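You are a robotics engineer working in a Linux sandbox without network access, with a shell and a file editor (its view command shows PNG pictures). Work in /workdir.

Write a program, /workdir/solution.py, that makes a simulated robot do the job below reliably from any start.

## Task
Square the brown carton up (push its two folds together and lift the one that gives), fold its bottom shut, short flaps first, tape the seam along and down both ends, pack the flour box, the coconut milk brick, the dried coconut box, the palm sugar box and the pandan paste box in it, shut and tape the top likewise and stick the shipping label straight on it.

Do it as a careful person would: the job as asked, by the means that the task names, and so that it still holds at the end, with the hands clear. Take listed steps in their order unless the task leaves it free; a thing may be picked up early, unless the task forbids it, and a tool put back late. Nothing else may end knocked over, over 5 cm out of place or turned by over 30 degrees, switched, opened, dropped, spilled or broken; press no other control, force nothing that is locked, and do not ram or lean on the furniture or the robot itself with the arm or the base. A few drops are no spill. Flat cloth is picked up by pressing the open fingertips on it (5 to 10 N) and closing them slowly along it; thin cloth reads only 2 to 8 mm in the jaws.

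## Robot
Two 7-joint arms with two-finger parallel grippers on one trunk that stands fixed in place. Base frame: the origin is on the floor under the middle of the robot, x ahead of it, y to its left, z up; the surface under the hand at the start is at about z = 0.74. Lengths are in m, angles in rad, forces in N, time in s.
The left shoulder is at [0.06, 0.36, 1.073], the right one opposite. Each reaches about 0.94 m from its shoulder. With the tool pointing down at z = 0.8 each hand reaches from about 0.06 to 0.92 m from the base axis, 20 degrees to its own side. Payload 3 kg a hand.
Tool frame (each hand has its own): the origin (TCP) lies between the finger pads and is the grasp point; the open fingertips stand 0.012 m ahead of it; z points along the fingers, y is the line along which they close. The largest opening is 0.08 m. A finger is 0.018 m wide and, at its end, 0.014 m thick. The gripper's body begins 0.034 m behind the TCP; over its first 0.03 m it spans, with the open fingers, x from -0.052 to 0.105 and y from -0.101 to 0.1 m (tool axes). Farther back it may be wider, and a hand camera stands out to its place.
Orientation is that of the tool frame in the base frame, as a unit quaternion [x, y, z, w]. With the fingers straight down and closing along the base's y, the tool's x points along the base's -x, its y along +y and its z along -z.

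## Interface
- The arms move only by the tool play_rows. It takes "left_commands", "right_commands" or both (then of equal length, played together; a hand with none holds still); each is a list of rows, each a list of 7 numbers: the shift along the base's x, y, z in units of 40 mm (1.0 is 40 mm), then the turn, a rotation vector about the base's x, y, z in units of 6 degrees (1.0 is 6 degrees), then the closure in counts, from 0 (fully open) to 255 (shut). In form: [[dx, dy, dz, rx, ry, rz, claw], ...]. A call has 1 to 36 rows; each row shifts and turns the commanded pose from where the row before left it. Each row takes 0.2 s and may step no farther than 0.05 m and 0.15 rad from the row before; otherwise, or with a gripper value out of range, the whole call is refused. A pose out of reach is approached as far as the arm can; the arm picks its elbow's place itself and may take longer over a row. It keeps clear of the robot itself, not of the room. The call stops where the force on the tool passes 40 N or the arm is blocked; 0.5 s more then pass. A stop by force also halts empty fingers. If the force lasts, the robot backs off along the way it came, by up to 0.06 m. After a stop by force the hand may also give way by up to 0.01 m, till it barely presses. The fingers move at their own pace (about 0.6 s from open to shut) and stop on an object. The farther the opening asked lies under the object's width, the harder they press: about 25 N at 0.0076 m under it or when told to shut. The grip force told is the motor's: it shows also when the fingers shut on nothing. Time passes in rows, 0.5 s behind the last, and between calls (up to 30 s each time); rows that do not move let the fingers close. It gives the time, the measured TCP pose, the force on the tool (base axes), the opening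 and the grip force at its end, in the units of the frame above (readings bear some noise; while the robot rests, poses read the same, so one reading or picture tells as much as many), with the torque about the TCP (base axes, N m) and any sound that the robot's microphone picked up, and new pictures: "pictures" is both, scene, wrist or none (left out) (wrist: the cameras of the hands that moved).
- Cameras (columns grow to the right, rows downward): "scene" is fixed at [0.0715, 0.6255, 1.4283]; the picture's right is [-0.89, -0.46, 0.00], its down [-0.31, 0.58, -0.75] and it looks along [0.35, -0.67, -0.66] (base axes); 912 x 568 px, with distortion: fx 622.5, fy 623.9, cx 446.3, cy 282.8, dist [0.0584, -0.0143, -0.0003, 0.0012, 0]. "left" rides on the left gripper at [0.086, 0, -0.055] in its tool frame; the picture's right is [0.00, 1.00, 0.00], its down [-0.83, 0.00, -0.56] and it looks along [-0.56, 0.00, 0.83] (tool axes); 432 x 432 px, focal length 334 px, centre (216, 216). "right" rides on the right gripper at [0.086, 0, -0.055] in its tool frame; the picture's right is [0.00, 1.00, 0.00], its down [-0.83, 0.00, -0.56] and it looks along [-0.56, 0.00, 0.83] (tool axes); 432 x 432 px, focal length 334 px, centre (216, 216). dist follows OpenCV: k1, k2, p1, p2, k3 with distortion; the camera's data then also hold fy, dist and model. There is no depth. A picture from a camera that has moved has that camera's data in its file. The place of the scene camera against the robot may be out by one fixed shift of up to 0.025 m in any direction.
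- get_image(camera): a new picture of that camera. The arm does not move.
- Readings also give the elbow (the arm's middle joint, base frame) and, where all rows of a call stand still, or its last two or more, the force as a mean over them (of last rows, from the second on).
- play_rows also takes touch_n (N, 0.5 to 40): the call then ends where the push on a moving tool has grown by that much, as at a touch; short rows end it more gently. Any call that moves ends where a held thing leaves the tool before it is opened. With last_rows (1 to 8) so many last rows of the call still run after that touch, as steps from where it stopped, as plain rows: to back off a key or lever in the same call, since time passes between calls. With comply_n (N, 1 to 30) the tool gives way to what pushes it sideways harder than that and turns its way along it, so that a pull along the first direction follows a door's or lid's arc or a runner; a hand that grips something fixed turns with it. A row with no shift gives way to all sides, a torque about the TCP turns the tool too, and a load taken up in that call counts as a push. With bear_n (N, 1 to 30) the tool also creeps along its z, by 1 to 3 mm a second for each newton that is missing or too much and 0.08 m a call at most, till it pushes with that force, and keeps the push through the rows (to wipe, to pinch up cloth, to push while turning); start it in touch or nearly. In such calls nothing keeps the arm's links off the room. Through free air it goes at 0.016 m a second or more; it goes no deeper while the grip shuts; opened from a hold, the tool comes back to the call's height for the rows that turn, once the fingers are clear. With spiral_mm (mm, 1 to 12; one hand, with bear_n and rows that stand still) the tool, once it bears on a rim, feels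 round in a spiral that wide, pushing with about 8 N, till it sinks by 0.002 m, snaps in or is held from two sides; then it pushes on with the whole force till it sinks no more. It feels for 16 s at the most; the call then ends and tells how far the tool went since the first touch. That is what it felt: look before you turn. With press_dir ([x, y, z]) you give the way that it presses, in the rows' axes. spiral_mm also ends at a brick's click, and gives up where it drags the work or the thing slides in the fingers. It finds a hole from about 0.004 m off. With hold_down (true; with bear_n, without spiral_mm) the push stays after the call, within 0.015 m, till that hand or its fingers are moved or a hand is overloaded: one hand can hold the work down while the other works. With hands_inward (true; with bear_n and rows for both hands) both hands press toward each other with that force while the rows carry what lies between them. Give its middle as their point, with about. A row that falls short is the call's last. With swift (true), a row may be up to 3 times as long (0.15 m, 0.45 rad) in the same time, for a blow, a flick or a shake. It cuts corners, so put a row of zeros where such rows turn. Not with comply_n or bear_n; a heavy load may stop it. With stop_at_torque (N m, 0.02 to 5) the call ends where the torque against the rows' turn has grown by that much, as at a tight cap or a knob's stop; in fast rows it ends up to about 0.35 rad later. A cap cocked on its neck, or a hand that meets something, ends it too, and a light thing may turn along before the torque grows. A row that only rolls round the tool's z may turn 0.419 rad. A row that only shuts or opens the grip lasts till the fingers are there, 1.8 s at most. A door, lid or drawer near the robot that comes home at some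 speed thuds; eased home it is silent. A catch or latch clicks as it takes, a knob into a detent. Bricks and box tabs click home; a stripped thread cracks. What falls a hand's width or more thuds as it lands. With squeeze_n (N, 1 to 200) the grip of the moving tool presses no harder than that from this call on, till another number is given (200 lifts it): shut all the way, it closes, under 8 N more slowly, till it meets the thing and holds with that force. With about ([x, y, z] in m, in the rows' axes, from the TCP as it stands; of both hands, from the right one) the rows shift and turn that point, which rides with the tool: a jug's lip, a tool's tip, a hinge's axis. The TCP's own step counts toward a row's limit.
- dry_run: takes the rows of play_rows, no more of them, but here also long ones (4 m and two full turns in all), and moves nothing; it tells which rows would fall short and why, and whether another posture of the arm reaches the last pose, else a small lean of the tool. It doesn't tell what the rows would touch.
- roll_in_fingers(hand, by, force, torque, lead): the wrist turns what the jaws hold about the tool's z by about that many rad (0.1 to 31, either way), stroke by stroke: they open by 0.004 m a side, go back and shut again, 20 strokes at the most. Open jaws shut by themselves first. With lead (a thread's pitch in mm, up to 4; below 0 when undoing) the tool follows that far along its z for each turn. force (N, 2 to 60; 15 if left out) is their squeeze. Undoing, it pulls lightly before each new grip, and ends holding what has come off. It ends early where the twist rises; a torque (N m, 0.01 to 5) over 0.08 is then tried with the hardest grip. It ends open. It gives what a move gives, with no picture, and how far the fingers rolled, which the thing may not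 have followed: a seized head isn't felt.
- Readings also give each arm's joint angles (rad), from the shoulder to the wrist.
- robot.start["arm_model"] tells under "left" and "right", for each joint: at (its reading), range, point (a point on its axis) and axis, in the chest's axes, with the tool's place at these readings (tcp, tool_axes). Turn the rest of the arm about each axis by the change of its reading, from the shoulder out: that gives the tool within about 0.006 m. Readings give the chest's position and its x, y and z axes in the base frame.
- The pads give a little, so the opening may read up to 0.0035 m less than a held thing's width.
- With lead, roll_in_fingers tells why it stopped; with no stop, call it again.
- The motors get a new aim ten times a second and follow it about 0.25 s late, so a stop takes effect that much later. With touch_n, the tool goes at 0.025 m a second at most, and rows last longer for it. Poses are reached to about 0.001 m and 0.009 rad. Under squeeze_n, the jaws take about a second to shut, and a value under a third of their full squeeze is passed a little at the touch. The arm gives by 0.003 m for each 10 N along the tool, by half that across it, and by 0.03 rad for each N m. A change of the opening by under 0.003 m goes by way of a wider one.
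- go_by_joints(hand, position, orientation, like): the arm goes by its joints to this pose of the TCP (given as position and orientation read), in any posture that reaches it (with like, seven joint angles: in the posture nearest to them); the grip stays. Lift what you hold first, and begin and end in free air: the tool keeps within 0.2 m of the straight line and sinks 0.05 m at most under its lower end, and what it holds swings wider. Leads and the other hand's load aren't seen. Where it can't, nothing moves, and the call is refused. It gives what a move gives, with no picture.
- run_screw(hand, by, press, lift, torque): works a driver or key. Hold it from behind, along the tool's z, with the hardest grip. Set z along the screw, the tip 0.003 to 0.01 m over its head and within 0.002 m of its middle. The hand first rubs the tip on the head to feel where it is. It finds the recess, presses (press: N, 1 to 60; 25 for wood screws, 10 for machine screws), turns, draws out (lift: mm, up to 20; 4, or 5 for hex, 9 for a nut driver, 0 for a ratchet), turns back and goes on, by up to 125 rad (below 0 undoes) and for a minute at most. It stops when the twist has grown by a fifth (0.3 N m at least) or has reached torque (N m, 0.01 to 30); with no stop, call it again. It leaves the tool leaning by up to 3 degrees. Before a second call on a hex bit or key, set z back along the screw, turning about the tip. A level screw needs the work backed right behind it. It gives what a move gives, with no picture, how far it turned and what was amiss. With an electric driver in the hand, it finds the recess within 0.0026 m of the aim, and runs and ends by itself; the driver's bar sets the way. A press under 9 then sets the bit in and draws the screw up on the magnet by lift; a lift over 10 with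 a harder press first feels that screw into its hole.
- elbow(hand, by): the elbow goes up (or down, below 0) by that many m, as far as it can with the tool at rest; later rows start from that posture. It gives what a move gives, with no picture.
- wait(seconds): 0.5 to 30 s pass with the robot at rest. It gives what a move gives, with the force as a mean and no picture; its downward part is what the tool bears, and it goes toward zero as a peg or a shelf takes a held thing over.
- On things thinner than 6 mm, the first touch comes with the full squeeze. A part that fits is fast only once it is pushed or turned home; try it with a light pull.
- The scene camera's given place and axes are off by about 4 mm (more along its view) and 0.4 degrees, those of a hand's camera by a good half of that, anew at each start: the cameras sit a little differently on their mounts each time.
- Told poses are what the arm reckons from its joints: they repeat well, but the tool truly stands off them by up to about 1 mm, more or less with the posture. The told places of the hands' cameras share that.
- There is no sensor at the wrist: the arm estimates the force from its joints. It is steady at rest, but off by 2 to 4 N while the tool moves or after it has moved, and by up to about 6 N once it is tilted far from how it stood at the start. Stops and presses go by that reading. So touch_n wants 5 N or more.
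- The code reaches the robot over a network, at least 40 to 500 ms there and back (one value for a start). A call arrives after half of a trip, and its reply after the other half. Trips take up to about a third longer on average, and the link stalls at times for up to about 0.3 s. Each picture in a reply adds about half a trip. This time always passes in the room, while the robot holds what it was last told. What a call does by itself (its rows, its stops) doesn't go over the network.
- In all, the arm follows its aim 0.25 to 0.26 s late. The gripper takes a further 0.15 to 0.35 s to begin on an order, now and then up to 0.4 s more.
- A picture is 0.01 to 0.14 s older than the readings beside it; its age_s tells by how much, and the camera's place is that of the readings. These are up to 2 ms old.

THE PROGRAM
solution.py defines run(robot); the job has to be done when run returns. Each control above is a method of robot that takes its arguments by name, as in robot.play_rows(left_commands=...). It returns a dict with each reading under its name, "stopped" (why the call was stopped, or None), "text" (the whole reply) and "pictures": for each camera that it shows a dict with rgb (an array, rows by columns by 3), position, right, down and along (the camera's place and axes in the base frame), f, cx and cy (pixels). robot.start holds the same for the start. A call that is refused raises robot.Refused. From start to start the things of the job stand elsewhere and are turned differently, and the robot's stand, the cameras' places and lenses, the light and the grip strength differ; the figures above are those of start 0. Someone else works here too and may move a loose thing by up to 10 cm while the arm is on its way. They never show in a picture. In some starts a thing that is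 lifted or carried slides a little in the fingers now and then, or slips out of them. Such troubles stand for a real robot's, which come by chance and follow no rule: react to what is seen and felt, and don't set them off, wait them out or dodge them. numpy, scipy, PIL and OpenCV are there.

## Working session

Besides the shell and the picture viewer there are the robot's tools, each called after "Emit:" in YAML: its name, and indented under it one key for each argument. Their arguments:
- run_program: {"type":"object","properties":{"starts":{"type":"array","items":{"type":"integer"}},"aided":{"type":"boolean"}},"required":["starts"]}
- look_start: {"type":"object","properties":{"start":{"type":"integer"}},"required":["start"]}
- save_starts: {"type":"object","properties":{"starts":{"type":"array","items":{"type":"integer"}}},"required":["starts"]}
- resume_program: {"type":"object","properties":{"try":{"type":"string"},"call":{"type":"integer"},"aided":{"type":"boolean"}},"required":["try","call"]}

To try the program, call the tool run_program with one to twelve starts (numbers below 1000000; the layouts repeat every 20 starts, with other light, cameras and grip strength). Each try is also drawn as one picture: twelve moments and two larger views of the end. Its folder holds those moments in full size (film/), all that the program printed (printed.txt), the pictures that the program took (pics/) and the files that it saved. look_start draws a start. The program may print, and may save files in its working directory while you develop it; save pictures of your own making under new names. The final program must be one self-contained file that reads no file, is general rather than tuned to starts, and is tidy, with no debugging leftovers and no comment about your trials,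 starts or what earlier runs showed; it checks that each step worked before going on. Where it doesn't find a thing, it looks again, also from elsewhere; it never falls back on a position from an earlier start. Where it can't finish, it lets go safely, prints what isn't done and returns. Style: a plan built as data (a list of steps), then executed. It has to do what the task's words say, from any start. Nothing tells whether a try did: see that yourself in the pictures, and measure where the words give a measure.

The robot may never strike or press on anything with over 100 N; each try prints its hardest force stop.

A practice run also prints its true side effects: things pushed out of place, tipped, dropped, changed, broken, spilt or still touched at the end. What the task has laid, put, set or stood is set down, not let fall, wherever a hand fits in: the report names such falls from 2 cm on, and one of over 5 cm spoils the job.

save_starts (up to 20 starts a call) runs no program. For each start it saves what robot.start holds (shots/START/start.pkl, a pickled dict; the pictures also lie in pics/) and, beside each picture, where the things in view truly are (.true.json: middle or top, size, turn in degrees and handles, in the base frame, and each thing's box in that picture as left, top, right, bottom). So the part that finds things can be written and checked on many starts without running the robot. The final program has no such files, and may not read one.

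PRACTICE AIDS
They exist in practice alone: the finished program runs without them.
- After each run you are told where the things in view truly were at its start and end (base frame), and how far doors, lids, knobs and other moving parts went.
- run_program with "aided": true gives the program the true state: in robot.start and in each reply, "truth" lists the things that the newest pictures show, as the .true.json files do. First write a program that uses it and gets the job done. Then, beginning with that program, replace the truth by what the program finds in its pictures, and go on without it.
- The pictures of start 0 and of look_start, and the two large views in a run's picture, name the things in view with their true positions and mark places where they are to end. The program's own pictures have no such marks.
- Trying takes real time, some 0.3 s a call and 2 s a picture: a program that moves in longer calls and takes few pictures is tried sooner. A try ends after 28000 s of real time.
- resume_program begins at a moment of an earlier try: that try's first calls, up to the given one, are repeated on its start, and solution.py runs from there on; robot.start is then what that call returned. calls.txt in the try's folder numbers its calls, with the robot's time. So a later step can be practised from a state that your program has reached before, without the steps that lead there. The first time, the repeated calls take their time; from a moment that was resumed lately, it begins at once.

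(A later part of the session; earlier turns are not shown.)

```bash
cd /workdir && cat src/tape.py src/pack.py
```

```text
TAIL = 0.057                                  # how far the roller runs down each end
RIPS = {'first end': 3, 'seam': 11, 'last end': 3}    # the tape is heard once for every 2 cm that stick
TAPING_YAW = -50
GUN_GRIP = A([0.031, 0, 0.002])
TAKING_PITCH, CARRYING_PITCH = 20, 45         # the gun tips in the fingers until its handle rests against the hand
GUN_WAY = A([0.58, -0.5, 1.2]), tool(heading(17) - UP, [0, -1, 0])


def gun_axes(tilt, travel):
    """The gun with its head down, leading the handle by tilt degrees."""
    x, y = travel * sd(tilt) - UP * cd(tilt), -travel * cd(tilt) - UP * sd(tilt)
    return np.column_stack([x, y, np.cross(x, y)])


def gun_grasp(pitch):
    return tool([sd(pitch), 0, -cd(pitch)], [-1, 0, 0])


def on_handle(place, pitch, up=0.):
    G = turn(UP, place[3])
    return A([*place[:2], TABLE + GUN_LEVEL + up]) + G @ GUN_GRIP, G @ gun_grasp(pitch)


def over_handle(place):
    """High over the handle, but no nearer to the shoulder than the arm can fold."""
    p, R = on_handle(place, 30, 0.28)
    return A([max(p[0], 0.53), min(p[1], -0.47), p[2]]), R


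class Taper(Folder):
    """Works the tape gun with the right hand."""

    def __init__(self, robot):
        super().__init__(robot)
        self.rips = [dict.fromkeys(RIPS, 0) for _ in ('bottom', 'top')]

    def swing_for_gun(self, hold, nearest):
        """Sets the carton at the slant at which the right arm reaches both ends with the gun."""
        hand = np.vstack([hand_hull(on_handle(self.gun_home, pitch), 0.06) for pitch in (0, TAKING_PITCH)])
        self.move_carton(TAPING_YAW, self.roll, hold, hold, nearest, lambda spots: np.minimum(self.room_by_carton(hand, spots, TAPING_YAW), 0.012))

    def take_gun(self):
        def close_view(place):
            p, R = on_handle(place, 0, 0.15)
            return 'right', (p + heading(place[3]) * 0.015, R)

        place = self.find('gun', close_view)
        self.path(right=[(*on_handle(place, TAKING_PITCH, 0.09), claw(0.055)), on_handle(place, TAKING_PITCH, 0.03)])
        require(not self.go('right', *on_handle(place, TAKING_PITCH), step=0.005, touch_n=15), 'something is in the way of the handle')
        self.grip('right', 255, squeeze_n=14)
        show(self, 'gun gripped')  #dev
        require(0.016 < self.width('right') < 0.027, 'the fingers have missed the handle')
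        self.held = 'gun'
        self.view('right')  #dev
        self.by('right', UP * 0.095 + heading(place[3]) * 0.01, step=0.008, hold=2)
        self.grip('right', 255, squeeze_n=200)
        self.view('right'); show(self, 'lifted'); vouch_gun(self, GUN_GRIP, gun_grasp(45))  #dev
        self.path(right=[on_handle(place, TAKING_PITCH, 0.15), over_handle(place), GUN_WAY], step=0.03)
        self.view('right')  #dev
        require(0.016 < self.width('right') < 0.027, 'the gun is not in the fingers')

    def press_down(self, p, R, most):
        """The left hand presses the carton down with its fingertips at p, allowing for the give of the arm."""
        p = p - R[:, 2] * TIP
        self.go('left', p + UP * 0.002, R, step=0.008, hold=2)
        for _ in range(3):
            deeper = min(self.pos('left')[2] - p[2] + 0.0008, (most - self.force('left')[2]) * 0.0004)
            if deeper > 0.0008:
                self.by('left', -UP * deeper, step=0.002, hold=2)

    def tape(self):
        """Runs the tape up one end, along the seam and down the other end, and cuts it."""
        if self.held == 'gun':
            self.put_gun_back()
        self.measure_carton()
        self.take_gun()
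        c, u, w = self.carton()
        top, t = c + UP * (RIM + BOARD), -u
        end, ride, lift = LENGTH / 2 + BOARD + ROLLER_RADIUS, ROLLER_RADIUS - 0.002, [0.]
        rips = self.rips[self.roll > 0]

        def pose(along, up, tilt):
            G = gun_axes(tilt, t)
            return top + t * along + UP * up + G @ (GUN_GRIP - ROLLER), G @ gun_grasp(CARRYING_PITCH)

        def roll(*spots, stretch=None, step=0.005):
            """Moves the roller through these spots; the sound of the tape tells how much of a stretch has stuck."""
            self.sounds = ''
            self.path(right=[pose(*spot) for spot in spots], step=step, spin=0.05, hold=3)
            if stretch:
                rips[stretch] += self.sounds.count('rip')
            _heard[0] = ''; show(self, spots[-1]); note('         ', f3([(self.force('right') - free) @ v for v in (t, w, UP)], 1), 'shift', f3([0, lift[0] * 1000], 1), f"w{self.width('right')*1000:.1f}"); fl(self)  #dev

        def bear(along, tilt, newtons, tries=1):
            """Rolls on along the seam and corrects the height by the force."""
            for _ in range(tries):
                roll((along, ride + lift[0], tilt), stretch='seam')
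                missing = newtons - self.force('right')[2] + free[2]
                if abs(missing) < 1.5:
                    return
                lift[0] -= np.clip(missing * 0.0004, -0.003, 0.003)

        def wall(side, tilt, heights, stretch):
            """Rolls over an end wall, and back and over again with more pressure where the tape has not stuck."""
            for squeeze in (0.010, 0.013, 0.016):
                roll(*((side * (end - squeeze), up, tilt) for up in heights), stretch=stretch, step=0.004)
                if rips[stretch] >= RIPS[stretch]:
                    return

        straddling, steadying = tool(-UP, t), tool(-heading(80) * sd(35) - UP * cd(35), heading(80))
        aside = A([c[0] + 0.05, c[1] + 0.42, 1.08]), steadying, 255
        self.path(right=[pose(-end - 0.03, 0.03, 45)], left=[(top + t * 0.08 + UP * 0.2, straddling, 0)])
        self.view('left'); self.view('right'); vouch_gun(self, GUN_GRIP, gun_grasp(45)); note('   grip', self.last['right_finger_force'])  #dev
        self.go('left', top + t * 0.08 + UP * 0.1, squeeze_n=200)
        self.press_down(top + t * 0.08, straddling, 28)
        self.path(right=[pose(-end - 0.015, 0, 45), pose(-end - 0.01, -TAIL, 45)], step=0.02, hold=3)
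        free = self.force('right')
        wall(-1, 45, (-TAIL, -0.012), 'first end')
        require(rips['first end'] > 1, 'the tape does not catch')
        roll((-end - 0.002, -0.004, 45), (-end - 0.002, 0.012, 30), (-end + 0.008, 0.018, 18), (-0.112, 0.018, 10), stretch='first end', step=0.004)
        bear(-0.11, 10, 8, 4)
        bear(-0.05, 10, 8)
        self.flaps[self.roll > 0] = [90, 90]
        self.path(left=[(self.p['left'] + UP * 0.1, None), aside], step=0.03)
        course = [(-0.11, 10), (-0.05, 10), (0, -5), (0.06, -15), (0.09, -20), (0.113, -25)]
        for along, tilt in course[2:]:
            bear(along, tilt, 8)
        if rips['seam'] < RIPS['seam']:
            for along, tilt in course[::-1] + course:
                bear(along, tilt, 11)
        roll((0.117, 0.018, -28), (end, 0.016, -50), (end + 0.008, 0.006, -73), stretch='seam')
        spot = top + w * 0.045 - t * 0.055
        self.go('left', spot + UP * 0.05 + w * 0.02)
        self.press_down(spot, steadying, 19)
        roll((end + 0.008, -0.014, -73))
        wall(1, -73, (-0.014, -TAIL), 'last end')
        for tilt in (-54, -47, -41, -36, -31):
            roll((end - 0.006, -TAIL, tilt), stretch='last end')
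            if 'snap' in self.sounds:
                break
        roll((end + 0.04, -TAIL, tilt), step=0.01)
        note('   unrolled', rips)  #dev
        self.path(left=[(spot + UP * 0.06 + w * 0.02, None), aside], step=0.03)
        self.path(right=[pose(end + 0.03, 0.04, tilt), pose(0, 0.05, 0), GUN_WAY])
        show(self, 'way')  #dev
        self.go('left', *view_pose(top + t * 0.24 + UP * 0.14, top + t * 0.11, w), 0, roughly=True); self.view('left')  #dev
        require(all(rips[stretch] >= RIPS[stretch] - 1 for stretch in RIPS), 'the tape has not stuck all along')

    def put_gun_back(self):
        if self.held != 'gun':
            self.take_gun()
        home = self.gun_home
        self.path(right=[over_handle(home), on_handle(home, TAKING_PITCH, 0.15), on_handle(home, TAKING_PITCH, 0.1)], step=0.03)
        self.go('right', *on_handle(home, TAKING_PITCH, 0.075), step=0.008)
        self.go('right', *on_handle(home, TAKING_PITCH, 0.001), step=0.005, squeeze_n=14, touch_n=15)
        show(self, 'gun down')  #dev
        self.held, self.places['gun'] = None, home
        self.grip('right', claw(0.05))
        self.path(right=[(self.p['right'] + UP * 0.06, None), on_handle(home, 0, 0.15)], step=0.02, squeeze_n=200)
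        c, u, w = self.carton(); self.look(right=view_pose(c + u * 0.21 + UP * 0.2 - w * 0.05, c + u * 0.12, -w))  #dev


GRIP_DEPTH = 0.002                            # the TCP under the top of a box
PITCH = 8                                     # the hand leans toward its back in the carton, so that its camera fits in
OFF_CENTRE = 0.0195                           # the TCP from the carton's middle
PACKING_ORDER = list(BOXES)
SCORE_INSIDE = 0.5
DEEPEST = 0.783                               # any deeper, the wrist would meet the flaps


def over_box(place, size, yaw, lean, pitch, up=0.):
    R = turn(UP, yaw) @ DOWN
    at = A([*place[:2], place[2] + size[2] - GRIP_DEPTH + up]) - R[:, 0] * max(0, size[0] / 2 - 0.056)
    return at, turn(R[:, 0], lean) @ R @ turn([0, 1, 0], pitch)


class Packer(Taper):
    """Packs the boxes."""

    def opening(self, name):
        return min(0.08, self.sizes[name][1] + 0.018)

    def grasps(self, name, spots):
        """Ways to take a box, as (hand, yaw, lean, pitch), with their room and their merit for each spot of the carton."""
        place, size = self.places[name], self.sizes[name]
        ways = [(h, wrap(place[3] + flip - 35) + 35, lean, pitch) for h, s in SIDES if s * place[1] < 0.06
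                for flip in (0, 180) for lean in (0, -6, 6, -12, 12) for pitch in (PITCH, PITCH - 7, PITCH + 6)]
        poses = [over_box(place, size, *way[1:]) for way in ways]
        hulls = A([np.vstack([hand_hull(pose, self.opening(name)), wrist_hull(way[0], pose)]) for way, pose in zip(ways, poses)])
        packed_before = PACKING_ORDER[:PACKING_ORDER.index(name)]
        room = np.minimum(self.room(hulls, self.blocks([name, 'carton', *packed_before])), self.room_by_carton(hulls, spots, self.places['carton'][3]))
        strain = A([abs(yaw - (10 if h == 'left' else 30)) for h, yaw, _, _ in ways])
        cost = A([0.0002 * abs(lean) + 0.0002 * abs(pitch - PITCH) for _, _, lean, pitch in ways]) + 0.00002 * strain + 0.001 * np.maximum(0, strain - 125)
        return ways, room, np.minimum(room, 0.01) - cost

    def best_grasp(self, name):
        ways, room, merit = self.grasps(name, [self.places['carton']])
        return ways[merit.argmax()], room[0, merit.argmax()]

    def make_room(self, name):
        """Moves the carton where it is least in the way of taking this box, and of taking the later ones."""
        def merit(spots):
            now, *later = (self.grasps(other, spots)[2].max(1) for other in PACKING_ORDER[PACKING_ORDER.index(name):])
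            return 1.5 * now + 0.2 * np.sum(np.clip(later, -0.01, 0.004), axis=0)

        self.move_carton(-90, 90, TOP_UP, TOP_UP, 0.38, merit)
        self.measure_carton()

    def take_box(self, name, squeeze):
        def close_view(place):
            h = self.best_grasp(name)[0][0]
            other = HANDS[h == 'left']
            if np.linalg.norm(self.p[other] - PARKED[other]) > 0.03:
                self.travel(0, **{other: (PARKED[other], DOWN)})
            R = turn(UP, np.clip(wrap(place[3], 180), -70, 70)) @ DOWN
            return h, (A([*place[:2], 0.91]) + R[:, 0] * 0.02, R)

        place, size = self.find(name, close_view), self.sizes[name]
        (h, *way), room = self.best_grasp(name)
        note('   variant', h, f3(way), round(room * 1000))  #dev
        require(size[2] < 0.06, f'the {name} stands on end')
        require(room > -0.004 or self.troubled, f'there is no room to take the {name}')
        other = HANDS[h == 'left']
        above = over_box(place, size, *way, 0.91 - place[2] - size[2])
        if np.linalg.norm(self.p[other] - PARKED[other]) > 0.03:
            self.travel(0, **{other: (PARKED[other], DOWN)})
            self.travel(**{h: above})
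        midway = turn(UP, (wrist_yaw(self.R[h]) + wrist_yaw(above[1])) / 2) @ DOWN
        self.path(**{h: [(None, midway), (*above, claw(self.opening(name))), over_box(place, size, *way, 0.05)]}, step=0.03)
        self.raise_elbow(h)
        self.go(h, *over_box(place, size, *way, 0.022), step=0.015)
        blocked = self.go(h, *over_box(place, size, *way), step=0.005, touch_n=8)
        require(not blocked or self.p[h][2] < place[2] + size[2] + 0.002, f'something is in the way of the {name}')
        self.grip(h, 255, squeeze_n=squeeze)
        show(self, 'gripped')  #dev
        require(abs(self.width(h) - size[1] + 0.002) < 0.007, f'the fingers have missed the {name}')
        self.held, self.taken_at = name, (h, self.p[h], self.R[h])
        self.by(h, UP * 0.03, step=0.008)
        return h

    def put_box_back(self):
        h, p, R = self.taken_at
        self.travel(**{h: (p + UP * 0.04, R)})
        self.go(h, p, step=0.004, touch_n=6)
        self.grip(h, claw(self.opening(self.held)))
        self.held = None

    def stow(self, h, size, side, floor):
        """Lowers the held box into the open carton; side: 0 for the middle, or the end that it is pushed to."""
        c, u, far = self.carton()
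        line, brim = A([*c[:2], 0.]) + far * OFF_CENTRE, c[2] + RIM + FLAP
        upright = tool(-UP * cd(PITCH) - far * sd(PITCH), -far)

        def toward(end, height):
            """The pose that gets farthest to that end."""
            return line + u * end * 0.023 + UP * max(height, DEEPEST), turn(far, -8 * end) @ upright

        self.travel(**{h: (line + UP * (brim + 0.07) - far * 0.012, upright)})
        self.raise_elbow(h)
        self.view(h)  #dev
        way_in = [(line + UP * (brim - down) - far * back, upright) for down, back in ((-0.01, 0.012), (0.05, 0.007), (0.06, -0.002), (0.085, -0.002))]
        require(not self.path(**{h: way_in}, step=0.005, touch_n=15), 'the box does not go in')
        self.path(**{h: [toward(0, brim - 0.095), toward(side, floor + size[2] + 0.012)]}, step=0.012, hold=1)
        show(self, 'in')  #dev
        self.go(h, *toward(side, floor + size[2] - 0.006), step=0.002, touch_n=5)
        show(self, 'set')  #dev
        self.held = None
        self.grip(h, claw(size[1] + (0.014 if side else 0.006)))
        over, low = floor + size[2] + TIP + 0.012, max(floor + size[2] - 0.001, DEEPEST)
        if side:
            self.path(**{h: [(self.p[h] - self.R[h][:, 2] * 0.026 + far * -0.003 + UP * 0.003, None), toward(0, over)]}, step=0.01)
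            self.grip(h, 255, squeeze_n=8)
            self.path(**{h: [toward(-side, over), toward(-side, low), (line + UP * low - u * side * 0.016, upright)]}, step=0.008)
            spreading = [(None, None, claw(w)) for w in (0.015, 0.03, 0.045, 0.06, 0.07, 0.08, 0.08, 0.08)]
            self.path(**{h: [*spreading, (line + UP * low, None)]}, step=0.004, hold=2)
            show(self, 'pushed')  #dev
            self.grip(h, claw(0.06))
        self.path(**{h: [toward(0, over), toward(0, brim - 0.06), (line + UP * (brim + 0.06) - far * 0.008, None)]}, step=0.02)

    def seen_inside(self, h, name, floors):
        """Looks into the carton for a box."""
        c, u, far = self.carton()
        views = self.look(**{h: view_pose(c - far * 0.05 + UP * 0.38, c, -u)})
        self.match_carton(views)
        c, u, far = self.carton()
        place, score = max((fit(views, self.shape(name), [*c[:2], floor, bearing(far)], 0.1, 90, 0.006) for floor in floors), key=lambda f: f[1])
        vouch(self, name, place, score, 1)  #dev
        inside = score > SCORE_INSIDE and abs((place[:3] - c) @ u) < LENGTH / 2 and abs((place[:3] - c) @ far) < WIDTH / 2
        if inside:
            self.places[name] = place
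        return inside

    def pack(self, name, squeeze, side, under):
        floor = self.places[under][2] + self.sizes[under][2] if under else TABLE + BOARD * (1 + abs(side))
        if self.held:
            self.put_box_back()
        if self.troubled or not self.packed:
            self.measure_carton()
        if not (self.troubled and self.seen_inside('right', name, {floor, TABLE + 2 * BOARD, TABLE + 0.045})):
            if self.best_grasp(name)[1] < 0.001 or abs(self.places['carton'][3] + 90) > 8:
                self.make_room(name)
            h = self.take_box(name, squeeze)
            self.stow(h, self.sizes[name], side, floor)
            require(self.seen_inside(h, name, [floor]), f'the {name} is not in the carton')
        self.packed.append(name)
```

```bash
cd /workdir && cat src/vision.py src/label.py; tail -3 solution.py; for f in lg lg2 lg3 lg4 lg5 lgs; do echo "== $f"; cat $f; done
```

```text
def blur(image, sigma):
    return cv2.GaussianBlur(image, (0, 0), sigma)


def ramp(x, zero, one):
    return np.clip((x - zero) / (one - zero), 0, 1)


class View:
    """A hand camera's picture as maps of edge direction and of colour, taken relative to the table's brown."""

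    def __init__(self, picture, offsets, fingers_open=True):
        """offsets: what the open fingers have shown so far of how this camera sits on its mount."""
        self.f, self.centre = picture['f'], A([picture['cx'], picture['cy']]) - 0.5
        rgb = np.asarray(picture['rgb'], np.float32) + 4
        self.clear = np.ones(rgb.shape[:2], np.float32)
        self.clear[295:, :112] = self.clear[295:, 320:] = 0          # the open fingers
        log = np.log(blur(rgb, 1.0))
        light, red, yellow = log.mean(2), log[..., 0] - log[..., 1], log[..., 1] - log[..., 2]
        cos = sin = energy = 0
        for channel in (light, blur(1.5 * red, 0.8), blur(1.5 * yellow, 0.8)):
            dx, dy = (cv2.Sobel(channel, -1, *order, scale=0.125) for order in ((1, 0), (0, 1)))
            cos, sin, energy = cos + dx * dx - dy * dy, sin + 2 * dx * dy, energy + dx * dx + dy * dy
        self.edges = np.dstack([cos, sin]) * (0.5 / (blur(energy, 3) + 0.012 ** 2))[..., None]
        self.edges -= blur(self.edges, 5)
        self.eye, self.axes = CAM_AT, CAM_AXES.T
        if fingers_open and len(offsets) < 7:
            offsets.append(self.axes @ self.finger_offset())
        self.axes = A([picture[k] for k in ('right', 'down', 'along')], float)
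        self.eye = A(picture['position']) - np.median(offsets, axis=0) @ self.axes
        self.edges *= self.clear[..., None]
        brown = (red > 0.1) & (red < 0.6) & (yellow > 0.15) & (yellow < 0.6) & (light > 3.4)
        if brown.sum() < 500:
            brown[:] = True
        grain, tint = light - blur(light, 2.5), red + yellow - blur(red + yellow, 2.5)
        printed = ramp(blur(np.abs(grain), 3), 0.02, 0.05)
        blue_print = ramp(blur(grain * tint, 4) / (blur(grain * grain, 4) + 0.001), 0.03, 0.15)
        light, red, yellow = (blur(m - np.median(m[brown]), 1.0) for m in (light, red, yellow))
        grey = ramp(red, -0.12, -0.2) * ramp(yellow, -0.16, -0.26)
        wood = ramp(np.hypot(red, yellow), 0.2, 0.1)
        scarlet = ramp(red, 0.08, 0.25) * ramp(yellow, 0.15, 0.02)
        self.colours = {
            'flour box': ramp(yellow, 0.2, 0.4) * ramp(red, 0.1, 0.02),
            'coconut milk brick': ramp(np.hypot(red - 0.03, yellow + 0.03), 0.25, 0.15) * printed * ramp(blur(light, 3), -0.3, 0),
            'dried coconut box': grey * ramp(blur(light, 2), -0.5, -0.2) * (0.4 * printed + 0.6 * blue_print),
            'palm sugar box': ramp(blur(scarlet, 2), 0.1, 0.5) * printed,
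            'pandan paste box': ramp(blur(ramp(red, -0.35, -0.5) * ramp(yellow, -0.25, -0.12), 2), 0.1, 0.5) * printed,
            'label': grey * ramp(light, -0.1, 0.25), 'feeder': grey * ramp(light, -0.1, -0.4),
            'red': scarlet * (1 - printed), 'orange': ramp(red, 0.05, 0.15) * ramp(yellow, 0.1, 0.25), 'brown': 1 - grey, 'wood': wood}

    def finger_offset(self):
        """How far the open finger pads seem displaced, which shows how the camera sits on its mount."""
        pads, offset = Shape(0.001), np.zeros(3)
        for y in (-0.0502, 0.0502):
            corners = [[0.0082, y * 0.84, 0.0108], [0.0082, y, 0.0108], [0.0082, y, -0.0033], [-0.0111, y, -0.0033], [-0.0111, y * 0.84, -0.0033]]
            for p, q in zip(corners, corners[1:]):
                pads.line(p, q)
        for step, n in ((0.001, 8), (0.0003, 4), (0.0001, 3)):
            shifts = offset + np.stack(np.meshgrid(*[np.arange(-n, n + 1) * step] * 3), -1).reshape(-1, 3)
            offset = shifts[likeness([self], pads, np.zeros(4), shifts, [0], step / 0.0005).argmax()]
        return offset

    def project(self, points):
        local = (points - self.eye) @ self.axes.T
        return self.centre + self.f * local[..., :2] / np.maximum(local[..., 2:], 0.01)

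    def read(self, image, origins, points):
        """The image's values where the points fall, one row for each origin; zero outside the picture."""
        x, y, depth = (np.add.outer(o, p) for o, p in zip(np.float32(self.axes @ (origins - self.eye).T), np.float32(self.axes @ points.T)))
        scale = float(self.f) / np.maximum(depth, 0.01)
        return cv2.remap(image, x * scale + float(self.centre[0]), y * scale + float(self.centre[1]), cv2.INTER_LINEAR)


class Shape:
    """What a thing looks like in its own frame: edges, panels that may hide them, and patches of colour."""

    def __init__(self, spacing):
        self.spacing, self.points, self.directions, self.panels, self.patches = spacing, np.zeros((0, 3)), np.zeros((0, 3)), [], []

    def line(self, p, q):
        p, q = A(p, float), A(q, float)
        n = max(1, round(np.linalg.norm(q - p) / self.spacing))
        self.points = np.vstack([self.points, p + np.outer((np.arange(n) + 0.5) / n, q - p)])
        self.directions = np.vstack([self.directions, np.tile(unit(q - p), (n, 1))])

    def outline(self, corners):
        for p, q in zip(corners, [*corners[1:], corners[0]]):
            self.line(p, q)

    def panel(self, corner, e1, e2, sides='0123'):
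        self.panels.append((corner, np.linalg.inv(np.column_stack([e1, e2, unit(np.cross(e1, e2))]))))
        corners = [corner, corner + e1, corner + e1 + e2, corner + e2]
        for k in map(int, sides):
            self.line(corners[k], corners[(k + 1) % 4])

    def block(self, centre, size):
        x, y, z = np.diag(size)
        low = A(centre) - A(size) / 2
        self.panel(low + z, x, y)
        for corner, along in ((low, x), (low + x, y), (low + x + y, -x), (low + y, -y)):
            self.panel(corner, along, z, '01')

    def patch(self, colour, points, weight):
        self.patches.append((colour, A(points, float), weight))

    def in_sight(self, eye):
        rays = self.points - eye
        seen, lengths = np.ones(len(rays), bool), np.linalg.norm(rays, axis=1)
        for corner, back in self.panels:
            start, step = back @ (eye - corner), rays @ back.T
            k = -start[2] / np.where(np.abs(step[:, 2]) < 1e-9, 1e-9, step[:, 2])
            hit = start[:2] + k[:, None] * step[:, :2]
            seen &= ~((k > 0) & ((1 - k) * lengths > 0.005) & (np.abs(hit - 0.5) < 0.5).all(1))
        return seen


def ring(centre, radius, n=16):
    return [A(centre) + radius * heading(360 * k / n) for k in range(n)]


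def rectangle(centre, length, width):
    return [A(centre) + A([x * length, y * width, 0]) / 2 for x, y in ((-1, -1), (1, -1), (1, 1), (-1, 1))]


def spread(centre, length, width, rim=False):
    """Points over a level rectangle, or along its rim."""
    xs, ys = (np.linspace(-1, 1, max(2, round(side / 0.012) + 1)) for side in (length, width))
    return [A(centre) + A([x * length, y * width, 0]) / 2 for x in xs for y in ys if not rim or max(abs(x), abs(y)) == 1]


def likeness(views, shape, place, shifts, yaws, soften):
    """How well the shape matches the views at place (x, y, z, yaw), for each further yaw and shift."""
    scores = np.zeros((len(yaws), len(shifts)))
    for view in views:
        edges = blur(view.edges, soften) * soften if soften > 1 else view.edges
        colours = [blur(view.colours[colour] * view.clear, soften) for colour, _, _ in shape.patches]
        judged = np.inf
        for row, yaw in zip(scores, yaws):
            if abs(yaw - judged) > 5:
                judged, seen = yaw, shape.in_sight((view.eye - place[:3]) @ turn(UP, place[3] + yaw))
            R, at = turn(UP, place[3] + yaw), place[:3] + shifts
            points = shape.points[seen] @ R.T
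            run = view.project(points + place[:3] + shape.directions[seen] @ R.T * 0.001) - view.project(points + place[:3])
            twice = 2 * np.arctan2(run[:, 1], run[:, 0])
            weights = -np.column_stack([np.cos(twice), np.sin(twice)]) / len(points)
            row += np.einsum('ij,j', view.read(edges, at, points).reshape(len(shifts), -1), np.float32(weights.ravel()))
            for image, (_, spots, weight) in zip(colours, shape.patches):
                row += weight * view.read(image, at, spots @ R.T).mean(1)
    return scores / len(views)


def fit(views, shape, place, reach, swing, step=0.005, starts=3):
    """The best place within reach (m) and swing (degrees) of the given one, and its score."""
    arm = np.linalg.norm(shape.points[:, :2], axis=1).max()

    def search(place, reach, swing, step):
        offsets = np.arange(-round(reach / step), round(reach / step) + 1) * step
        shifts = A([(x, y, 0) for x in offsets for y in offsets])
        yaws = np.linspace(-swing, swing, 2 * round(math.radians(swing) * arm / step / 1.5) + 1)
        scores = likeness(views, shape, place, shifts, yaws, max(step / 0.002, 0.5))
        return place + np.column_stack([shifts, yaws[scores.argmax(0)]]), scores.max(0)

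    (rough, merit), results = search(A(place, float), reach, swing, step), []
    for _ in range(starts):
        place = rough[merit.argmax()]
        merit[np.linalg.norm(rough[:, :2] - place[:2], axis=1) < 1.5 * step] = -1
        for fine in (step / 2.5, step / 6, 0.0004):
            places, scores = search(place, 3 * fine, min(swing, math.degrees(4.5 * fine / arm)), fine)
            place = places[scores.argmax()]
        results.append((place, scores.max()))
    return max(results, key=lambda r: r[1])


def table_edge(views, xs, ys, side):
    """Where among xs the brown of the table ends, toward the robot (side -1) or away from it (+1)."""
    shape = Shape(0.01)
    shape.line([0, ys[0], 0], [0, ys[1], 0])
    for x, weight in ((-0.012, 1), (0.012, -1)):
        shape.patch('brown', [[x * side, y, 0] for y in np.arange(*ys, 0.01)], weight)
    xs = np.arange(*xs, 0.002)
    return xs[likeness(views, shape, A([0, 0, TABLE, 0]), xs[:, None] * [1, 0, 0], [0], 1).argmax()]


def box_shape(name, size):
    length, width, height = size
    shape = Shape(0.004)
    shape.block(UP * height / 2, size)
    shape.patch(name, spread(UP * height, length - 0.008, width - 0.008), 0.6)
    shape.patch(name, spread(UP * height / 2, length + 0.03, width + 0.03, rim=True), -0.4)
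    return shape


def label_shape():
    """x runs from the label's free end into its feeder."""
    shape, top = Shape(0.004), UP * FEEDER[2]
    shape.outline(rectangle(top, *LABEL))
    shape.patch('label', spread(top, LABEL[0] - 0.01, LABEL[1] - 0.01), 0.4)
    shape.patch('feeder', [top + A([x, y, 0]) for x in (-0.01, 0.015, 0.04, 0.068) for y in (-0.048, 0.048)] + [top + A([0.068, 0, 0])], 0.6)
    return shape


def gun_shape():
    shape, handle, roll = Shape(0.005), A([0.0025, 0, GUN_LEVEL + 0.008]), ROLL + UP * 0.056
    shape.outline(rectangle(handle, 0.125, 0.022))
    shape.outline(ring(roll, ROLL_RADIUS, 60))
    shape.outline(ring(roll, 0.037, 44))
    shape.outline(ring(ROLLER + UP * 0.056, ROLLER_RADIUS, 14))
    shape.patch('red', spread(handle, 0.11, 0.008) + ring(roll, 0.025), 0.6)
    shape.patch('orange', ring(roll, 0.046), 0.4)
    return shape


def carton_shape(roll=90, shear=90, flaps=((0, 0), (0, 0))):
    """x runs along its length. roll: 90 top up, -90 bottom up, 0 on its side with the top toward +y.
    flaps: how far the (short, long) flaps of the bottom and of the top are folded."""
    shape, R = Shape(0.006), turn([1, 0, 0], roll)
    base, side, high = A([LENGTH, 0, 0]), WIDTH * A([cd(shear), 0, sd(shear)]), A([0, 1., 0])
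    stand = STAND[roll] if shear == 90 else BOARD
    origin = -base / 2 - side / 2 * (shear == 90)
    for corner, run, long in ((origin, base, 1), (origin + base, side, 0), (origin + base + side, -base, 1), (origin + side, -side, 0)):
        along = unit(run)
        inward, rim = np.cross(along, high), (SHORT_RIM, RIM)[long]
        corner = corner - inward * BOARD / 2
        panels = [(corner - high * RIM, run, high * 2 * RIM, '13')]
        for end, angles in zip((-1, 1), flaps):
            if long or angles[1] < 80:
                out = high * end * cd(angles[long]) + inward * sd(angles[long])
                panels.append((corner + high * end * rim + along * 0.002, run - along * 0.004, out * FLAP, '123' if angles[long] < 20 else '0123'))
        for p, e1, e2, sides in panels:
            shape.panel(R @ p + UP * stand, R @ e1, R @ e2, sides)
    return shape


STRIP = LABEL[0] / 3                          # the label bends about a line this far from each end
LABEL_ASIDE = 0.044                           # its middle from the seam


def label_pinch(bend, d, pitch, side):
    """The left hand with the label's free end between its fingertips; d runs from that end along the label."""
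    z = d * cd(pitch) - UP * sd(pitch)
    return bend - z * (0.02 + TIP), tool(z, np.cross(UP, d) * side)


class Labeller(Packer):
    """Takes the label from its feeder and sticks it on."""

    def take_label(self):
        def close_view(place):
            R = turn(UP, place[3]) @ DOWN
            return 'left', (A([*place[:2], 0.93]) + R[:, 0] * 0.04, R)

        place = self.find('label', close_view)
        d = heading(place[3])
        bend = A([*place[:2], TABLE + FEEDER[2] + 0.0015]) - d * STRIP / 2
        side = 1 if place[3] > -8 else -1             # the camera's side that spares the wrist
        at, R = label_pinch(bend, d, 40, side)
        self.path(left=[(at - d * 0.1 + UP * 0.13, None), (at - d * 0.07 + UP * 0.1, R, claw(0.05)), (at - d * 0.05 - UP * 0.004, R)], step=0.03)
        self.path(left=[(at - UP * 0.004, R), (at, R)], step=0.006, hold=1)
        show(self, 'at label')  #dev
        self.grip('left', 255, squeeze_n=200)
        show(self, 'pinched')  #dev
        self.held = 'label'
        self.by('left', (UP - d) * 0.1, step=0.004, hold=1)
        show(self, 'pulled')  #dev
        self.view('left')  #dev
        return side

    def stick_label(self):
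        self.measure_carton()
        c, u, far = self.carton()
        middle = c + UP * (RIM + BOARD) + far * LABEL_ASIDE
        self.travel(right=(c + u * 0.2 - far * 0.05 + UP * 0.24, tool(-UP, u)))
        side = self.take_label()
        far_end = middle + u * LABEL[0] / 2

        def laying(angle, extra=0.):
            return label_pinch(far_end + (UP * sd(angle) - u * cd(angle)) * (2 * STRIP - 0.002) + UP * extra, u, 60, side)

        def pressing(along, lean, up):
            R = tool(-u * sd(lean) - UP * cd(lean), u)
            return middle + u * along + UP * up - R @ A([0.009, 0, TIP]), R, 255

        def press(along, lean):
            self.path(right=[pressing(along, lean, 0.03), pressing(along, lean, 0.008)], step=0.02)
            self.by('right', -UP * 0.014, step=0.002, touch_n=7)
            show(self, 'pressed')  #dev

        self.travel(left=laying(80, 0.05))
        self.view('right')  #dev
        self.path(left=[laying(80, 0.01), *(laying(a) for a in (80, 70, 60, 50, 40, 30, 20, 10, 3))], step=0.005, hold=1)
        show(self, 'laid')  #dev
        self.view('right')  #dev
        self.go('right', *pressing(STRIP + 0.06, 45, 0.06))
        press(STRIP + 0.005, 45)
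        self.held = None
        self.grip('left', claw(0.02))
        self.by('left', -u * 0.05 + UP * 0.003, step=0.005)
        self.by('left', -u * 0.08 + UP * 0.12)
        for along in (0, -STRIP, -STRIP - 0.012):
            self.by('right', UP * 0.03, step=0.015)
            press(along, 20)
        self.by('right', UP * 0.05, step=0.015)
        self.flaps = [[90, 90], [90, 90]]
        self.measure_carton()

    def park(self):
        self.travel(0, True, **{h: (PARKED[h], DOWN) for h in HANDS})

    def recover(self, slipped):
        """After trouble: lets go of what has slipped, draws the hands up and brings the arms into an easy posture."""
        for h in HANDS:
            self.sync(h)
        holder = None if slipped or not self.held else next((h for h in HANDS if self.c[h] == 255 and 0.012 < self.width(h)), None)
        if not holder:
            self.held = None
        for h in HANDS:
            with contextlib.suppress(Trouble, self.robot.Refused):
                if h != holder:
                    self.grip(h, claw(min(0.08, self.width(h) + 0.008)))
            with contextlib.suppress(Trouble, self.robot.Refused):
                height = self.p[h][2] + 0.08 if self.held == 'gun' else max(self.p[h][2], 0.91)
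                self.go(h, A([*self.p[h][:2], min(height, 1.15)]), step=0.015, roughly=True)
        waiting = list(HANDS)
        for h in HANDS * 2:
            with contextlib.suppress(Trouble, self.robot.Refused):
                if h in waiting and h == holder and self.held == 'gun':
                    self.go(h, *GUN_WAY)
                    waiting.remove(h)
                elif h in waiting:
                    self.travel(None, True, **{h: (PARKED[h], DOWN)})
                    self.jump(h, PARKED[h], DOWN, EASY_POSTURE)
                    waiting.remove(h)
            return
    begin(worker, 99, 'end')  #dev
ATTEMPTS=2; TRUST=0; LIMIT[:]=[750,2400]
== lg
#!/bin/bash
R=$(ls -d /workdir/runs/* | tail -1); cat $R/log.txt | sed 's/ [a-z]* \(bot\|top\)=-\?0.0//g; s/; the commanded pose.*//' | sed -E "s, [blrf]W=(8[89]|9[012]),,g" | cut -c1-${1:-200} | uniq | head -${2:-70}; cat $R/printed.txt | tail -8
== lg2
#!/bin/bash
# lg2 run regex [tail]
for d in $(ls -dv /workdir/runs/$1_start*); do echo "== ${d##*/}"; grep -E "${2:-.}" $d/log.txt | sed 's/; the commanded pose.*//; s/ (the readings are from after the stop)//' | cut -c1-${4:-170} | tail -${3:-12}; grep -A3 Traceback $d/printed.txt | head -0; tail -4 $d/printed.txt | grep -E "Error|line [0-9]"; done
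== lg3
cat /workdir/runs/$1/log.txt | sed 's/|L[^|]*|R/R/; s/  */ /g; s/F t,w,z//; s/ F [-0-9]* [-0-9]* [-0-9]* w/ w/; s/z 136 up -1.00//; s/ [lr]B=[0-9.]*//g' | tr '\n' ' ' | sed 's/ \[/\n[/g' | cut -c1-150
== lg4
#!/bin/bash
cat /workdir/runs/$1/log.txt | sed -n "${2:-1},${3:-999}p" | sed 's/|L[^|]*F \([-0-9 ]*\) w[0-9]*\([^|]*\)|R/L \1\2 R/; s/  */ /g; s/ F [-0-9]* [-0-9]* [-0-9]* w22//; s/z [0-9]* up -*1.00//; s/ [lr][BTW]=[0-9.]*//g; s/np.float64//g; s/\(0\.[0-9][0-9][0-9]\)[0-9]*/\1/g' | tr '\n' ' ' | sed 's/ \[/\n[/g; s/  */ /g' | cut -c1-170
== lg5
#!/usr/bin/env python3
import sys,re,glob
for d in sorted(glob.glob(f'/workdir/runs/{sys.argv[1]}*'),key=lambda d:int(d.split('start')[1])):
    L=open(d+'/log.txt').read().split('\n'); o=d.split('_')[1]
    for i,l in enumerate(L):
        if 'gun in hand' in l: o+='\n  G '+' '.join(l.split()[3:6])
        m=re.match(r'\s*\[\((.*)\)\] #',l)
        if m and 'shift' in L[i+1]:
            s=[float(x) for x in re.findall(r'-?[\d.]+(?:e-\d+)?',m.group(1).replace('np.float64',''))]; f=L[i+1].split()
            snd=''.join(x[0].upper() for x in re.findall('rip|snap',l))
            wall=abs(s[0])>.1215
            o+=f" |{s[1]*1000:.0f},{s[2]:.0f} {f[0]} s{float(f[4]):.0f} {f[6][1:]}{snd}" if wall else f" /{s[0]*1000:.0f} {f[2]}{snd}"
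    print(o)
== lgs
#!/bin/bash
for R in $(ls -d /workdir/runs/* | tail -$1); do echo "== $R"; cat $R/log.txt | cut -c1-${2:-200}; tail -3 $R/printed.txt; done
```

Emit:
run_program:
  starts: [0,4,7,13]
  aided: true

```text
start 0: the program ran to its end; ended at 536 s after 173 calls; force stops 1, the hardest at 43 N; side effects: kit gun is still touched; picture: runs/067_start0/film.png
truly, at the start (base frame, m): brown carton middle [0.381, 0.005, 0.742], turned -93.0 degrees; flour box middle [0.417, 0.195, 0.76], turned -4.0 degrees; brown carton inside top [0.336, 0.007, 0.828], turned -93.0 degrees; coconut milk brick middle [0.331, 0.293, 0.758], turned -34.0 degrees; dried coconut box middle [0.582, -0.023, 0.759], turned -81.0 degrees; palm sugar box middle [0.593, -0.243, 0.757], turned -92.0 degrees; pandan paste box middle [0.42, 0.302, 0.757], turned 89.0 degrees; shipping label middle [0.65, 0.249, 0.815], turned -60.0 degrees; carton leaflet middle [0.766, -0.047, 0.873], turned -90.0 degrees; wooden pusher middle [0.453, 0.425, 0.781], turned -90.0 degrees; brown carton back top flap middle [0.465, -0.17, 0.752], turned to 0.0 degrees (shut 90.0, open 0.0); label feeder middle [0.672, 0.262, 0.777], turned -60.0 degrees; red tape gun middle [0.522, -0.385, 0.769], turned -2.0 degrees; crank handle middle [0.34, 0.476, 0.753], turned 0.0 degrees; brown carton front top flap middle [0.475, 0.0, 0.742], turned to 0.0 degrees (shut 90.0, open 0.0); brown carton back wall middle [0.372, -0.165, 0.752], turned to 178.0 degrees (shut 90.0, open 0.0)
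truly, at the end (base frame, m): brown carton middle [0.243, 0.043, 0.876], turned -45.0 degrees; flour box middle [0.419, 0.197, 0.76], turned -6.0 degrees; brown carton inside top [0.305, 0.104, 0.921], turned -45.0 degrees; coconut milk brick middle [0.331, 0.293, 0.758], turned -34.0 degrees; dried coconut box middle [0.582, -0.023, 0.759], turned -81.0 degrees; palm sugar box middle [0.593, -0.243, 0.757], turned -92.0 degrees; pandan paste box middle [0.42, 0.302, 0.757], turned 89.0 degrees; shipping label middle [0.65, 0.249, 0.815], turned -60.0 degrees; red tape gun middle [0.597, -0.443, 1.155], turned 65.0 degrees; brown carton back bottom flap middle [0.335, 0.136, 0.927], turned to 90.0 degrees (shut 90.0, open 0.0); brown carton back wall middle [0.366, 0.166, 0.876], turned to 89.9 degrees (shut 90.0, open 0.0); tea set leaflet middle [0.792, -0.615, 1.383], turned -90.0 degrees; brown carton left bottom flap middle [0.249, 0.16, 0.923], turned to 89.7 degrees (shut 90.0, open 0.0); brown carton left wall middle [0.218, 0.191, 0.876], turned to 90.1 degrees (shut 90.0, open 0.0); brown carton front bottom flap middle [0.274, 0.073, 0.927], turned to 90.0 degrees (shut 90.0, open 0.0); wooden pusher middle [0.453, 0.425, 0.781], turned -90.0 degrees
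truly, parts that move: brown carton back top flap turns from 90 (shut) to 0 (open) degrees: 0 at the start, 0 to 5.9 on the way, 1.1 at the end; brown carton front top flap turns from 90 (shut) to 0 (open) degrees: 0 at the start, -0.6 to 2.7 on the way, 0.9 at the end; brown carton back wall turns from 90 (shut) to 0 (open) degrees: 178 at the start, 47 to 178 on the way, 89.9 at the end; brown carton left wall turns from 90 (shut) to 0 (open) degrees: 2 at the start, 2 to 133 on the way, 90.1 at the end; brown carton left top flap turns from 90 (shut) to 0 (open) degrees: 0 at the start, 0 to 0 on the way, -0 at the end; brown carton back bottom flap turns from 90 (shut) to 0 (open) degrees: 0 at the start, 0 to 90.3 on the way, 90 at the end; brown carton left bottom flap turns from 90 (shut) to 0 (open) degrees: 0 at the start, 0 to 112 on the way, 89.7 at the end; brown carton right wall turns from 90 (shut) to 0 (open) degrees: 2 at the start, 2 to 119.1 on the way, 90.1 at the end
tape the bottom: the right hand cannot get there
tape the bottom: stopped in row 12 (right hand): the force on the tool passed its limit at 43 N (the readings are from after the stop)

start 4: the program ran to its end; ended at 628 s after 180 calls; force stops 0; side effects: kit gun is still touched; picture: runs/067_start4/film.png
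truly, at the start (base frame, m): brown carton middle [0.518, -0.103, 0.742], turned -90.0 degrees; flour box middle [0.556, 0.106, 0.76], turned 20.0 degrees; brown carton inside top [0.473, -0.103, 0.828], turned -90.0 degrees; coconut milk brick middle [0.492, 0.274, 0.758], turned -14.0 degrees; dried coconut box middle [0.75, 0.028, 0.759], turned -112.0 degrees; palm sugar box middle [0.741, -0.165, 0.757], turned 2.0 degrees; pandan paste box middle [0.663, 0.21, 0.757], turned -151.0 degrees; shipping label middle [0.79, 0.185, 0.815], turned -59.0 degrees; wooden pusher middle [0.603, 0.325, 0.781], turned -90.0 degrees; brown carton back top flap middle [0.612, -0.273, 0.752], turned to 0.0 degrees (shut 90.0, open 0.0); brown carton front top flap middle [0.612, -0.103, 0.742], turned to 0.0 degrees (shut 90.0, open 0.0); brown carton back wall middle [0.518, -0.273, 0.752], turned to 178.0 degrees (shut 90.0, open 0.0); brown carton left top flap middle [0.608, -0.068, 0.749], turned to 0.0 degrees (shut 90.0, open 0.0); crank handle middle [0.49, 0.376, 0.753], turned 0.0 degrees; carton leaflet middle [0.932, -0.185, 0.873], turned -90.0 degrees; brown carton left wall middle [0.518, -0.068, 0.749], turned to 2.0 degrees (shut 90.0, open 0.0)
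truly, at the end (base frame, m): brown carton middle [0.691, 0.049, 0.175], turned -131.0 degrees; flour box middle [0.556, 0.106, 0.76], turned 20.0 degrees; coconut milk brick middle [0.492, 0.274, 0.758], turned -14.0 degrees; dried coconut box middle [0.75, 0.028, 0.759], turned -112.0 degrees; palm sugar box middle [0.741, -0.165, 0.757], turned 2.0 degrees; pandan paste box middle [0.663, 0.21, 0.757], turned -151.0 degrees; shipping label middle [0.79, 0.185, 0.815], turned -59.0 degrees; red tape gun middle [0.59, -0.445, 1.163], turned 68.0 degrees; crank handle middle [0.49, 0.376, 0.753], turned 0.0 degrees; wooden pusher middle [0.603, 0.325, 0.781], turned -90.0 degrees; pinned roller middle [0.544, 0.57, 0.763], turned -180.0 degrees
truly, parts that move: brown carton back top flap turns from 90 (shut) to 0 (open) degrees: 0 at the start, 0 to 5.4 on the way, 0.3 at the end; brown carton front top flap turns from 90 (shut) to 0 (open) degrees: 0 at the start, -0.8 to 3.5 on the way, 0.5 at the end; brown carton back wall turns from 90 (shut) to 0 (open) degrees: 178 at the start, 46.9 to 178 on the way, 90.1 at the end; brown carton left top flap turns from 90 (shut) to 0 (open) degrees: 0 at the start, 0 to 0 on the way, -0 at the end; brown carton left wall turns from 90 (shut) to 0 (open) degrees: 2 at the start, 2 to 133.1 on the way, 89.9 at the end; brown carton left bottom flap turns from 90 (shut) to 0 (open) degrees: 0 at the start, 0 to 116 on the way, 89.9 at the end; brown carton front bottom flap turns from 90 (shut) to 0 (open) degrees: 0 at the start, 0 to 90.3 on the way, 90.2 at the end; brown carton back bottom flap turns from 90 (shut) to 0 (open) degrees: 0 at the start, 0 to 90.3 on the way, 90.1 at the end
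tape the bottom: the right hand cannot get there
tape the bottom: the right hand cannot get there

start 7: the program ran to its end; ended at 1210 s after 438 calls; force stops 0; side effects: none; picture: runs/067_start7/film.png
truly, at the start (base frame, m): flour box middle [0.463, 0.167, 0.76], turned 174.0 degrees; brown carton inside top [0.388, -0.046, 0.828], turned -93.0 degrees; coconut milk brick middle [0.472, 0.273, 0.758], turned 147.0 degrees; dried coconut box middle [0.663, -0.008, 0.759], turned -99.0 degrees; palm sugar box middle [0.662, -0.243, 0.757], turned -94.0 degrees; pandan paste box middle [0.644, 0.097, 0.757], turned -15.0 degrees; shipping label middle [0.619, 0.264, 0.815], turned -105.0 degrees; wooden pusher middle [0.503, 0.375, 0.781], turned -90.0 degrees; brown carton back top flap middle [0.519, -0.223, 0.752], turned to 0.0 degrees (shut 90.0, open 0.0); label feeder middle [0.644, 0.258, 0.777], turned -105.0 degrees; brown carton front top flap middle [0.527, -0.053, 0.742], turned to 0.0 degrees (shut 90.0, open 0.0); brown carton left top flap middle [0.525, -0.018, 0.749], turned to 0.0 degrees (shut 90.0, open 0.0); brown carton back wall middle [0.425, -0.218, 0.752], turned to 178.0 degrees (shut 90.0, open 0.0); carton leaflet middle [0.827, -0.112, 0.873], turned -89.0 degrees; crank handle middle [0.39, 0.426, 0.753], turned 0.0 degrees; brown carton left wall middle [0.435, -0.013, 0.749], turned to 2.0 degrees (shut 90.0, open 0.0)
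truly, at the end (base frame, m): brown carton middle [0.536, -0.047, 0.792], turned -47.0 degrees; shipping label middle [0.509, -0.083, 0.845], turned -137.0 degrees; wooden pusher middle [0.503, 0.375, 0.781], turned -90.0 degrees; red tape gun middle [0.514, -0.472, 0.769], turned 11.0 degrees; crank handle middle [0.39, 0.426, 0.753], turned 0.0 degrees; brown carton right top flap middle [0.526, -0.163, 0.839], turned to 89.7 degrees (shut 90.0, open 0.0); brown carton back top flap middle [0.44, -0.135, 0.843], turned to 89.8 degrees (shut 90.0, open 0.0); brown carton back wall middle [0.408, -0.165, 0.792], turned to 89.9 degrees (shut 90.0, open 0.0); brown carton right wall middle [0.555, -0.195, 0.792], turned to 90.1 degrees (shut 90.0, open 0.0); label feeder middle [0.643, 0.258, 0.777], turned -105.0 degrees; brown carton front top flap middle [0.504, -0.076, 0.843], turned to 90.0 degrees (shut 90.0, open 0.0); red checked napkin middle [0.505, -0.714, 0.763], its own corners [[0.505, -0.619, 0.741], [0.605, -0.677, 0.741], [0.535, -0.764, 0.744], [0.415, -0.698, 0.741]], 19% lying open; brown carton left top flap middle [0.418, -0.048, 0.839], turned to 89.7 degrees (shut 90.0, open 0.0); grater frame middle [0.573, 0.61, 0.812], turned -90.0 degrees; brown carton left wall middle [0.389, -0.017, 0.792], turned to 90.1 degrees (shut 90.0, open 0.0)
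truly, parts that move: brown carton back top flap turns from 90 (shut) to 0 (open) degrees: 0 at the start, -0.6 to 90.1 on the way, 89.8 at the end; brown carton front top flap turns from 90 (shut) to 0 (open) degrees: 0 at the start, -1 to 90.1 on the way, 90 at the end; brown carton left top flap turns from 90 (shut) to 0 (open) degrees: 0 at the start, -23.6 to 104.2 on the way, 89.7 at the end; brown carton back wall turns from 90 (shut) to 0 (open) degrees: 178 at the start, 47 to 178 on the way, 89.9 at the end; brown carton left wall turns from 90 (shut) to 0 (open) degrees: 2 at the start, 2 to 133 on the way, 90.1 at the end; brown carton back bottom flap turns from 90 (shut) to 0 (open) degrees: 0 at the start, 0 to 90.3 on the way, 90 at the end; brown carton front bottom flap turns from 90 (shut) to 0 (open) degrees: 0 at the start, 0 to 90.3 on the way, 90 at the end; brown carton left bottom flap turns from 90 (shut) to 0 (open) degrees: 0 at the start, 0 to 112.9 on the way, 89.7 at the end

start 13: the program ran to its end; ended at 966 s after 354 calls; force stops 1, the hardest at 46 N; side effects: none; picture: runs/067_start13/film.png
truly, at the start (base frame, m): flour box middle [0.435, 0.137, 0.76], turned -23.0 degrees; brown carton inside top [0.484, -0.062, 0.828], turned -95.0 degrees; coconut milk brick middle [0.435, 0.283, 0.758], turned -148.0 degrees; dried coconut box middle [0.732, 0.083, 0.759], turned -84.0 degrees; palm sugar box middle [0.717, -0.248, 0.757], turned 24.0 degrees; pandan paste box middle [0.538, 0.247, 0.757], turned -115.0 degrees; shipping label middle [0.634, 0.242, 0.815], turned -94.0 degrees; label feeder middle [0.66, 0.24, 0.777], turned -94.0 degrees; wooden pusher middle [0.553, 0.375, 0.781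], turned -90.0 degrees; brown carton back wall middle [0.514, -0.235, 0.752], turned to 178.0 degrees (shut 90.0, open 0.0); brown carton back bottom flap middle [0.421, -0.227, 0.752], turned to 0.0 degrees (shut 90.0, open 0.0); brown carton right wall middle [0.511, -0.27, 0.745], turned to 2.0 degrees (shut 90.0, open 0.0); brown carton back top flap middle [0.608, -0.243, 0.752], turned to 0.0 degrees (shut 90.0, open 0.0); brown carton right bottom flap middle [0.421, -0.262, 0.745], turned to -0.0 degrees (shut 90.0, open 0.0); brown carton right top flap middle [0.601, -0.277, 0.745], turned to -0.0 degrees (shut 90.0, open 0.0); brown carton front bottom flap middle [0.435, -0.057, 0.742], turned to 0.0 degrees (shut 90.0, open 0.0)
truly, at the end (base frame, m): brown carton middle [0.563, -0.099, 0.792], turned -90.0 degrees; flour box middle [0.494, -0.007, 0.767], turned 0.0 degrees; pandan paste box middle [0.544, 0.245, 0.757], turned -115.0 degrees; shipping label middle [0.63, 0.245, 0.815], turned -91.0 degrees; brown carton right top flap middle [0.476, -0.221, 0.883], turned to -0.6 degrees (shut 90.0, open 0.0); crank handle middle [0.44, 0.426, 0.753], turned 0.0 degrees; wooden pusher middle [0.553, 0.375, 0.781], turned -90.0 degrees; brown carton right wall middle [0.476, -0.221, 0.793], turned to 90.0 degrees (shut 90.0, open 0.0); red tape gun middle [0.566, -0.449, 0.769], turned 16.0 degrees; brown carton left top flap middle [0.476, 0.029, 0.882], turned to -8.6 degrees (shut 90.0, open 0.0); thumb nut middle [0.413, 0.523, 0.754], turned 90.0 degrees; brown carton back top flap middle [0.39, -0.099, 0.887], turned to 1.3 degrees (shut 90.0, open 0.0); brown carton front top flap middle [0.564, -0.099, 0.886], turned to -1.2 degrees (shut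 90.0, open 0.0); thumb nut middle [0.413, 0.585, 0.754], turned 90.0 degrees; label feeder middle [0.66, 0.24, 0.777], turned -94.0 degrees; brown carton left wall middle [0.476, 0.023, 0.793], turned to 90.0 degrees (shut 90.0, open 0.0)
truly, parts that move: brown carton back wall turns from 90 (shut) to 0 (open) degrees: 178 at the start, 46.8 to 178 on the way, 90 at the end; brown carton back bottom flap turns from 90 (shut) to 0 (open) degrees: 0 at the start, 0 to 90.3 on the way, 89.8 at the end; brown carton right wall turns from 90 (shut) to 0 (open) degrees: 2 at the start, 2 to 133.2 on the way, 90 at the end; brown carton back top flap turns from 90 (shut) to 0 (open) degrees: 0 at the start, -0.1 to 5 on the way, 1.3 at the end; brown carton right bottom flap turns from 90 (shut) to 0 (open) degrees: -0 at the start, -0 to 113.8 on the way, 89.7 at the end; brown carton right top flap turns from 90 (shut) to 0 (open) degrees: -0 at the start, -0.6 to -0 on the way, -0.6 at the end; brown carton front bottom flap turns from 90 (shut) to 0 (open) degrees: 0 at the start, 0 to 90.2 on the way, 89.8 at the end; brown carton left bottom flap turns from 90 (shut) to 0 (open) degrees: 0 at the start, 0 to 113.6 on the way, 89.7 at the end
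pack the pandan paste box: stopped in row 2 (left hand): the force on the tool passed its limit at 46 N (the readings are from after the stop)
pack the pandan paste box: stopped in row 4 (left hand): the held thing left the tool
```

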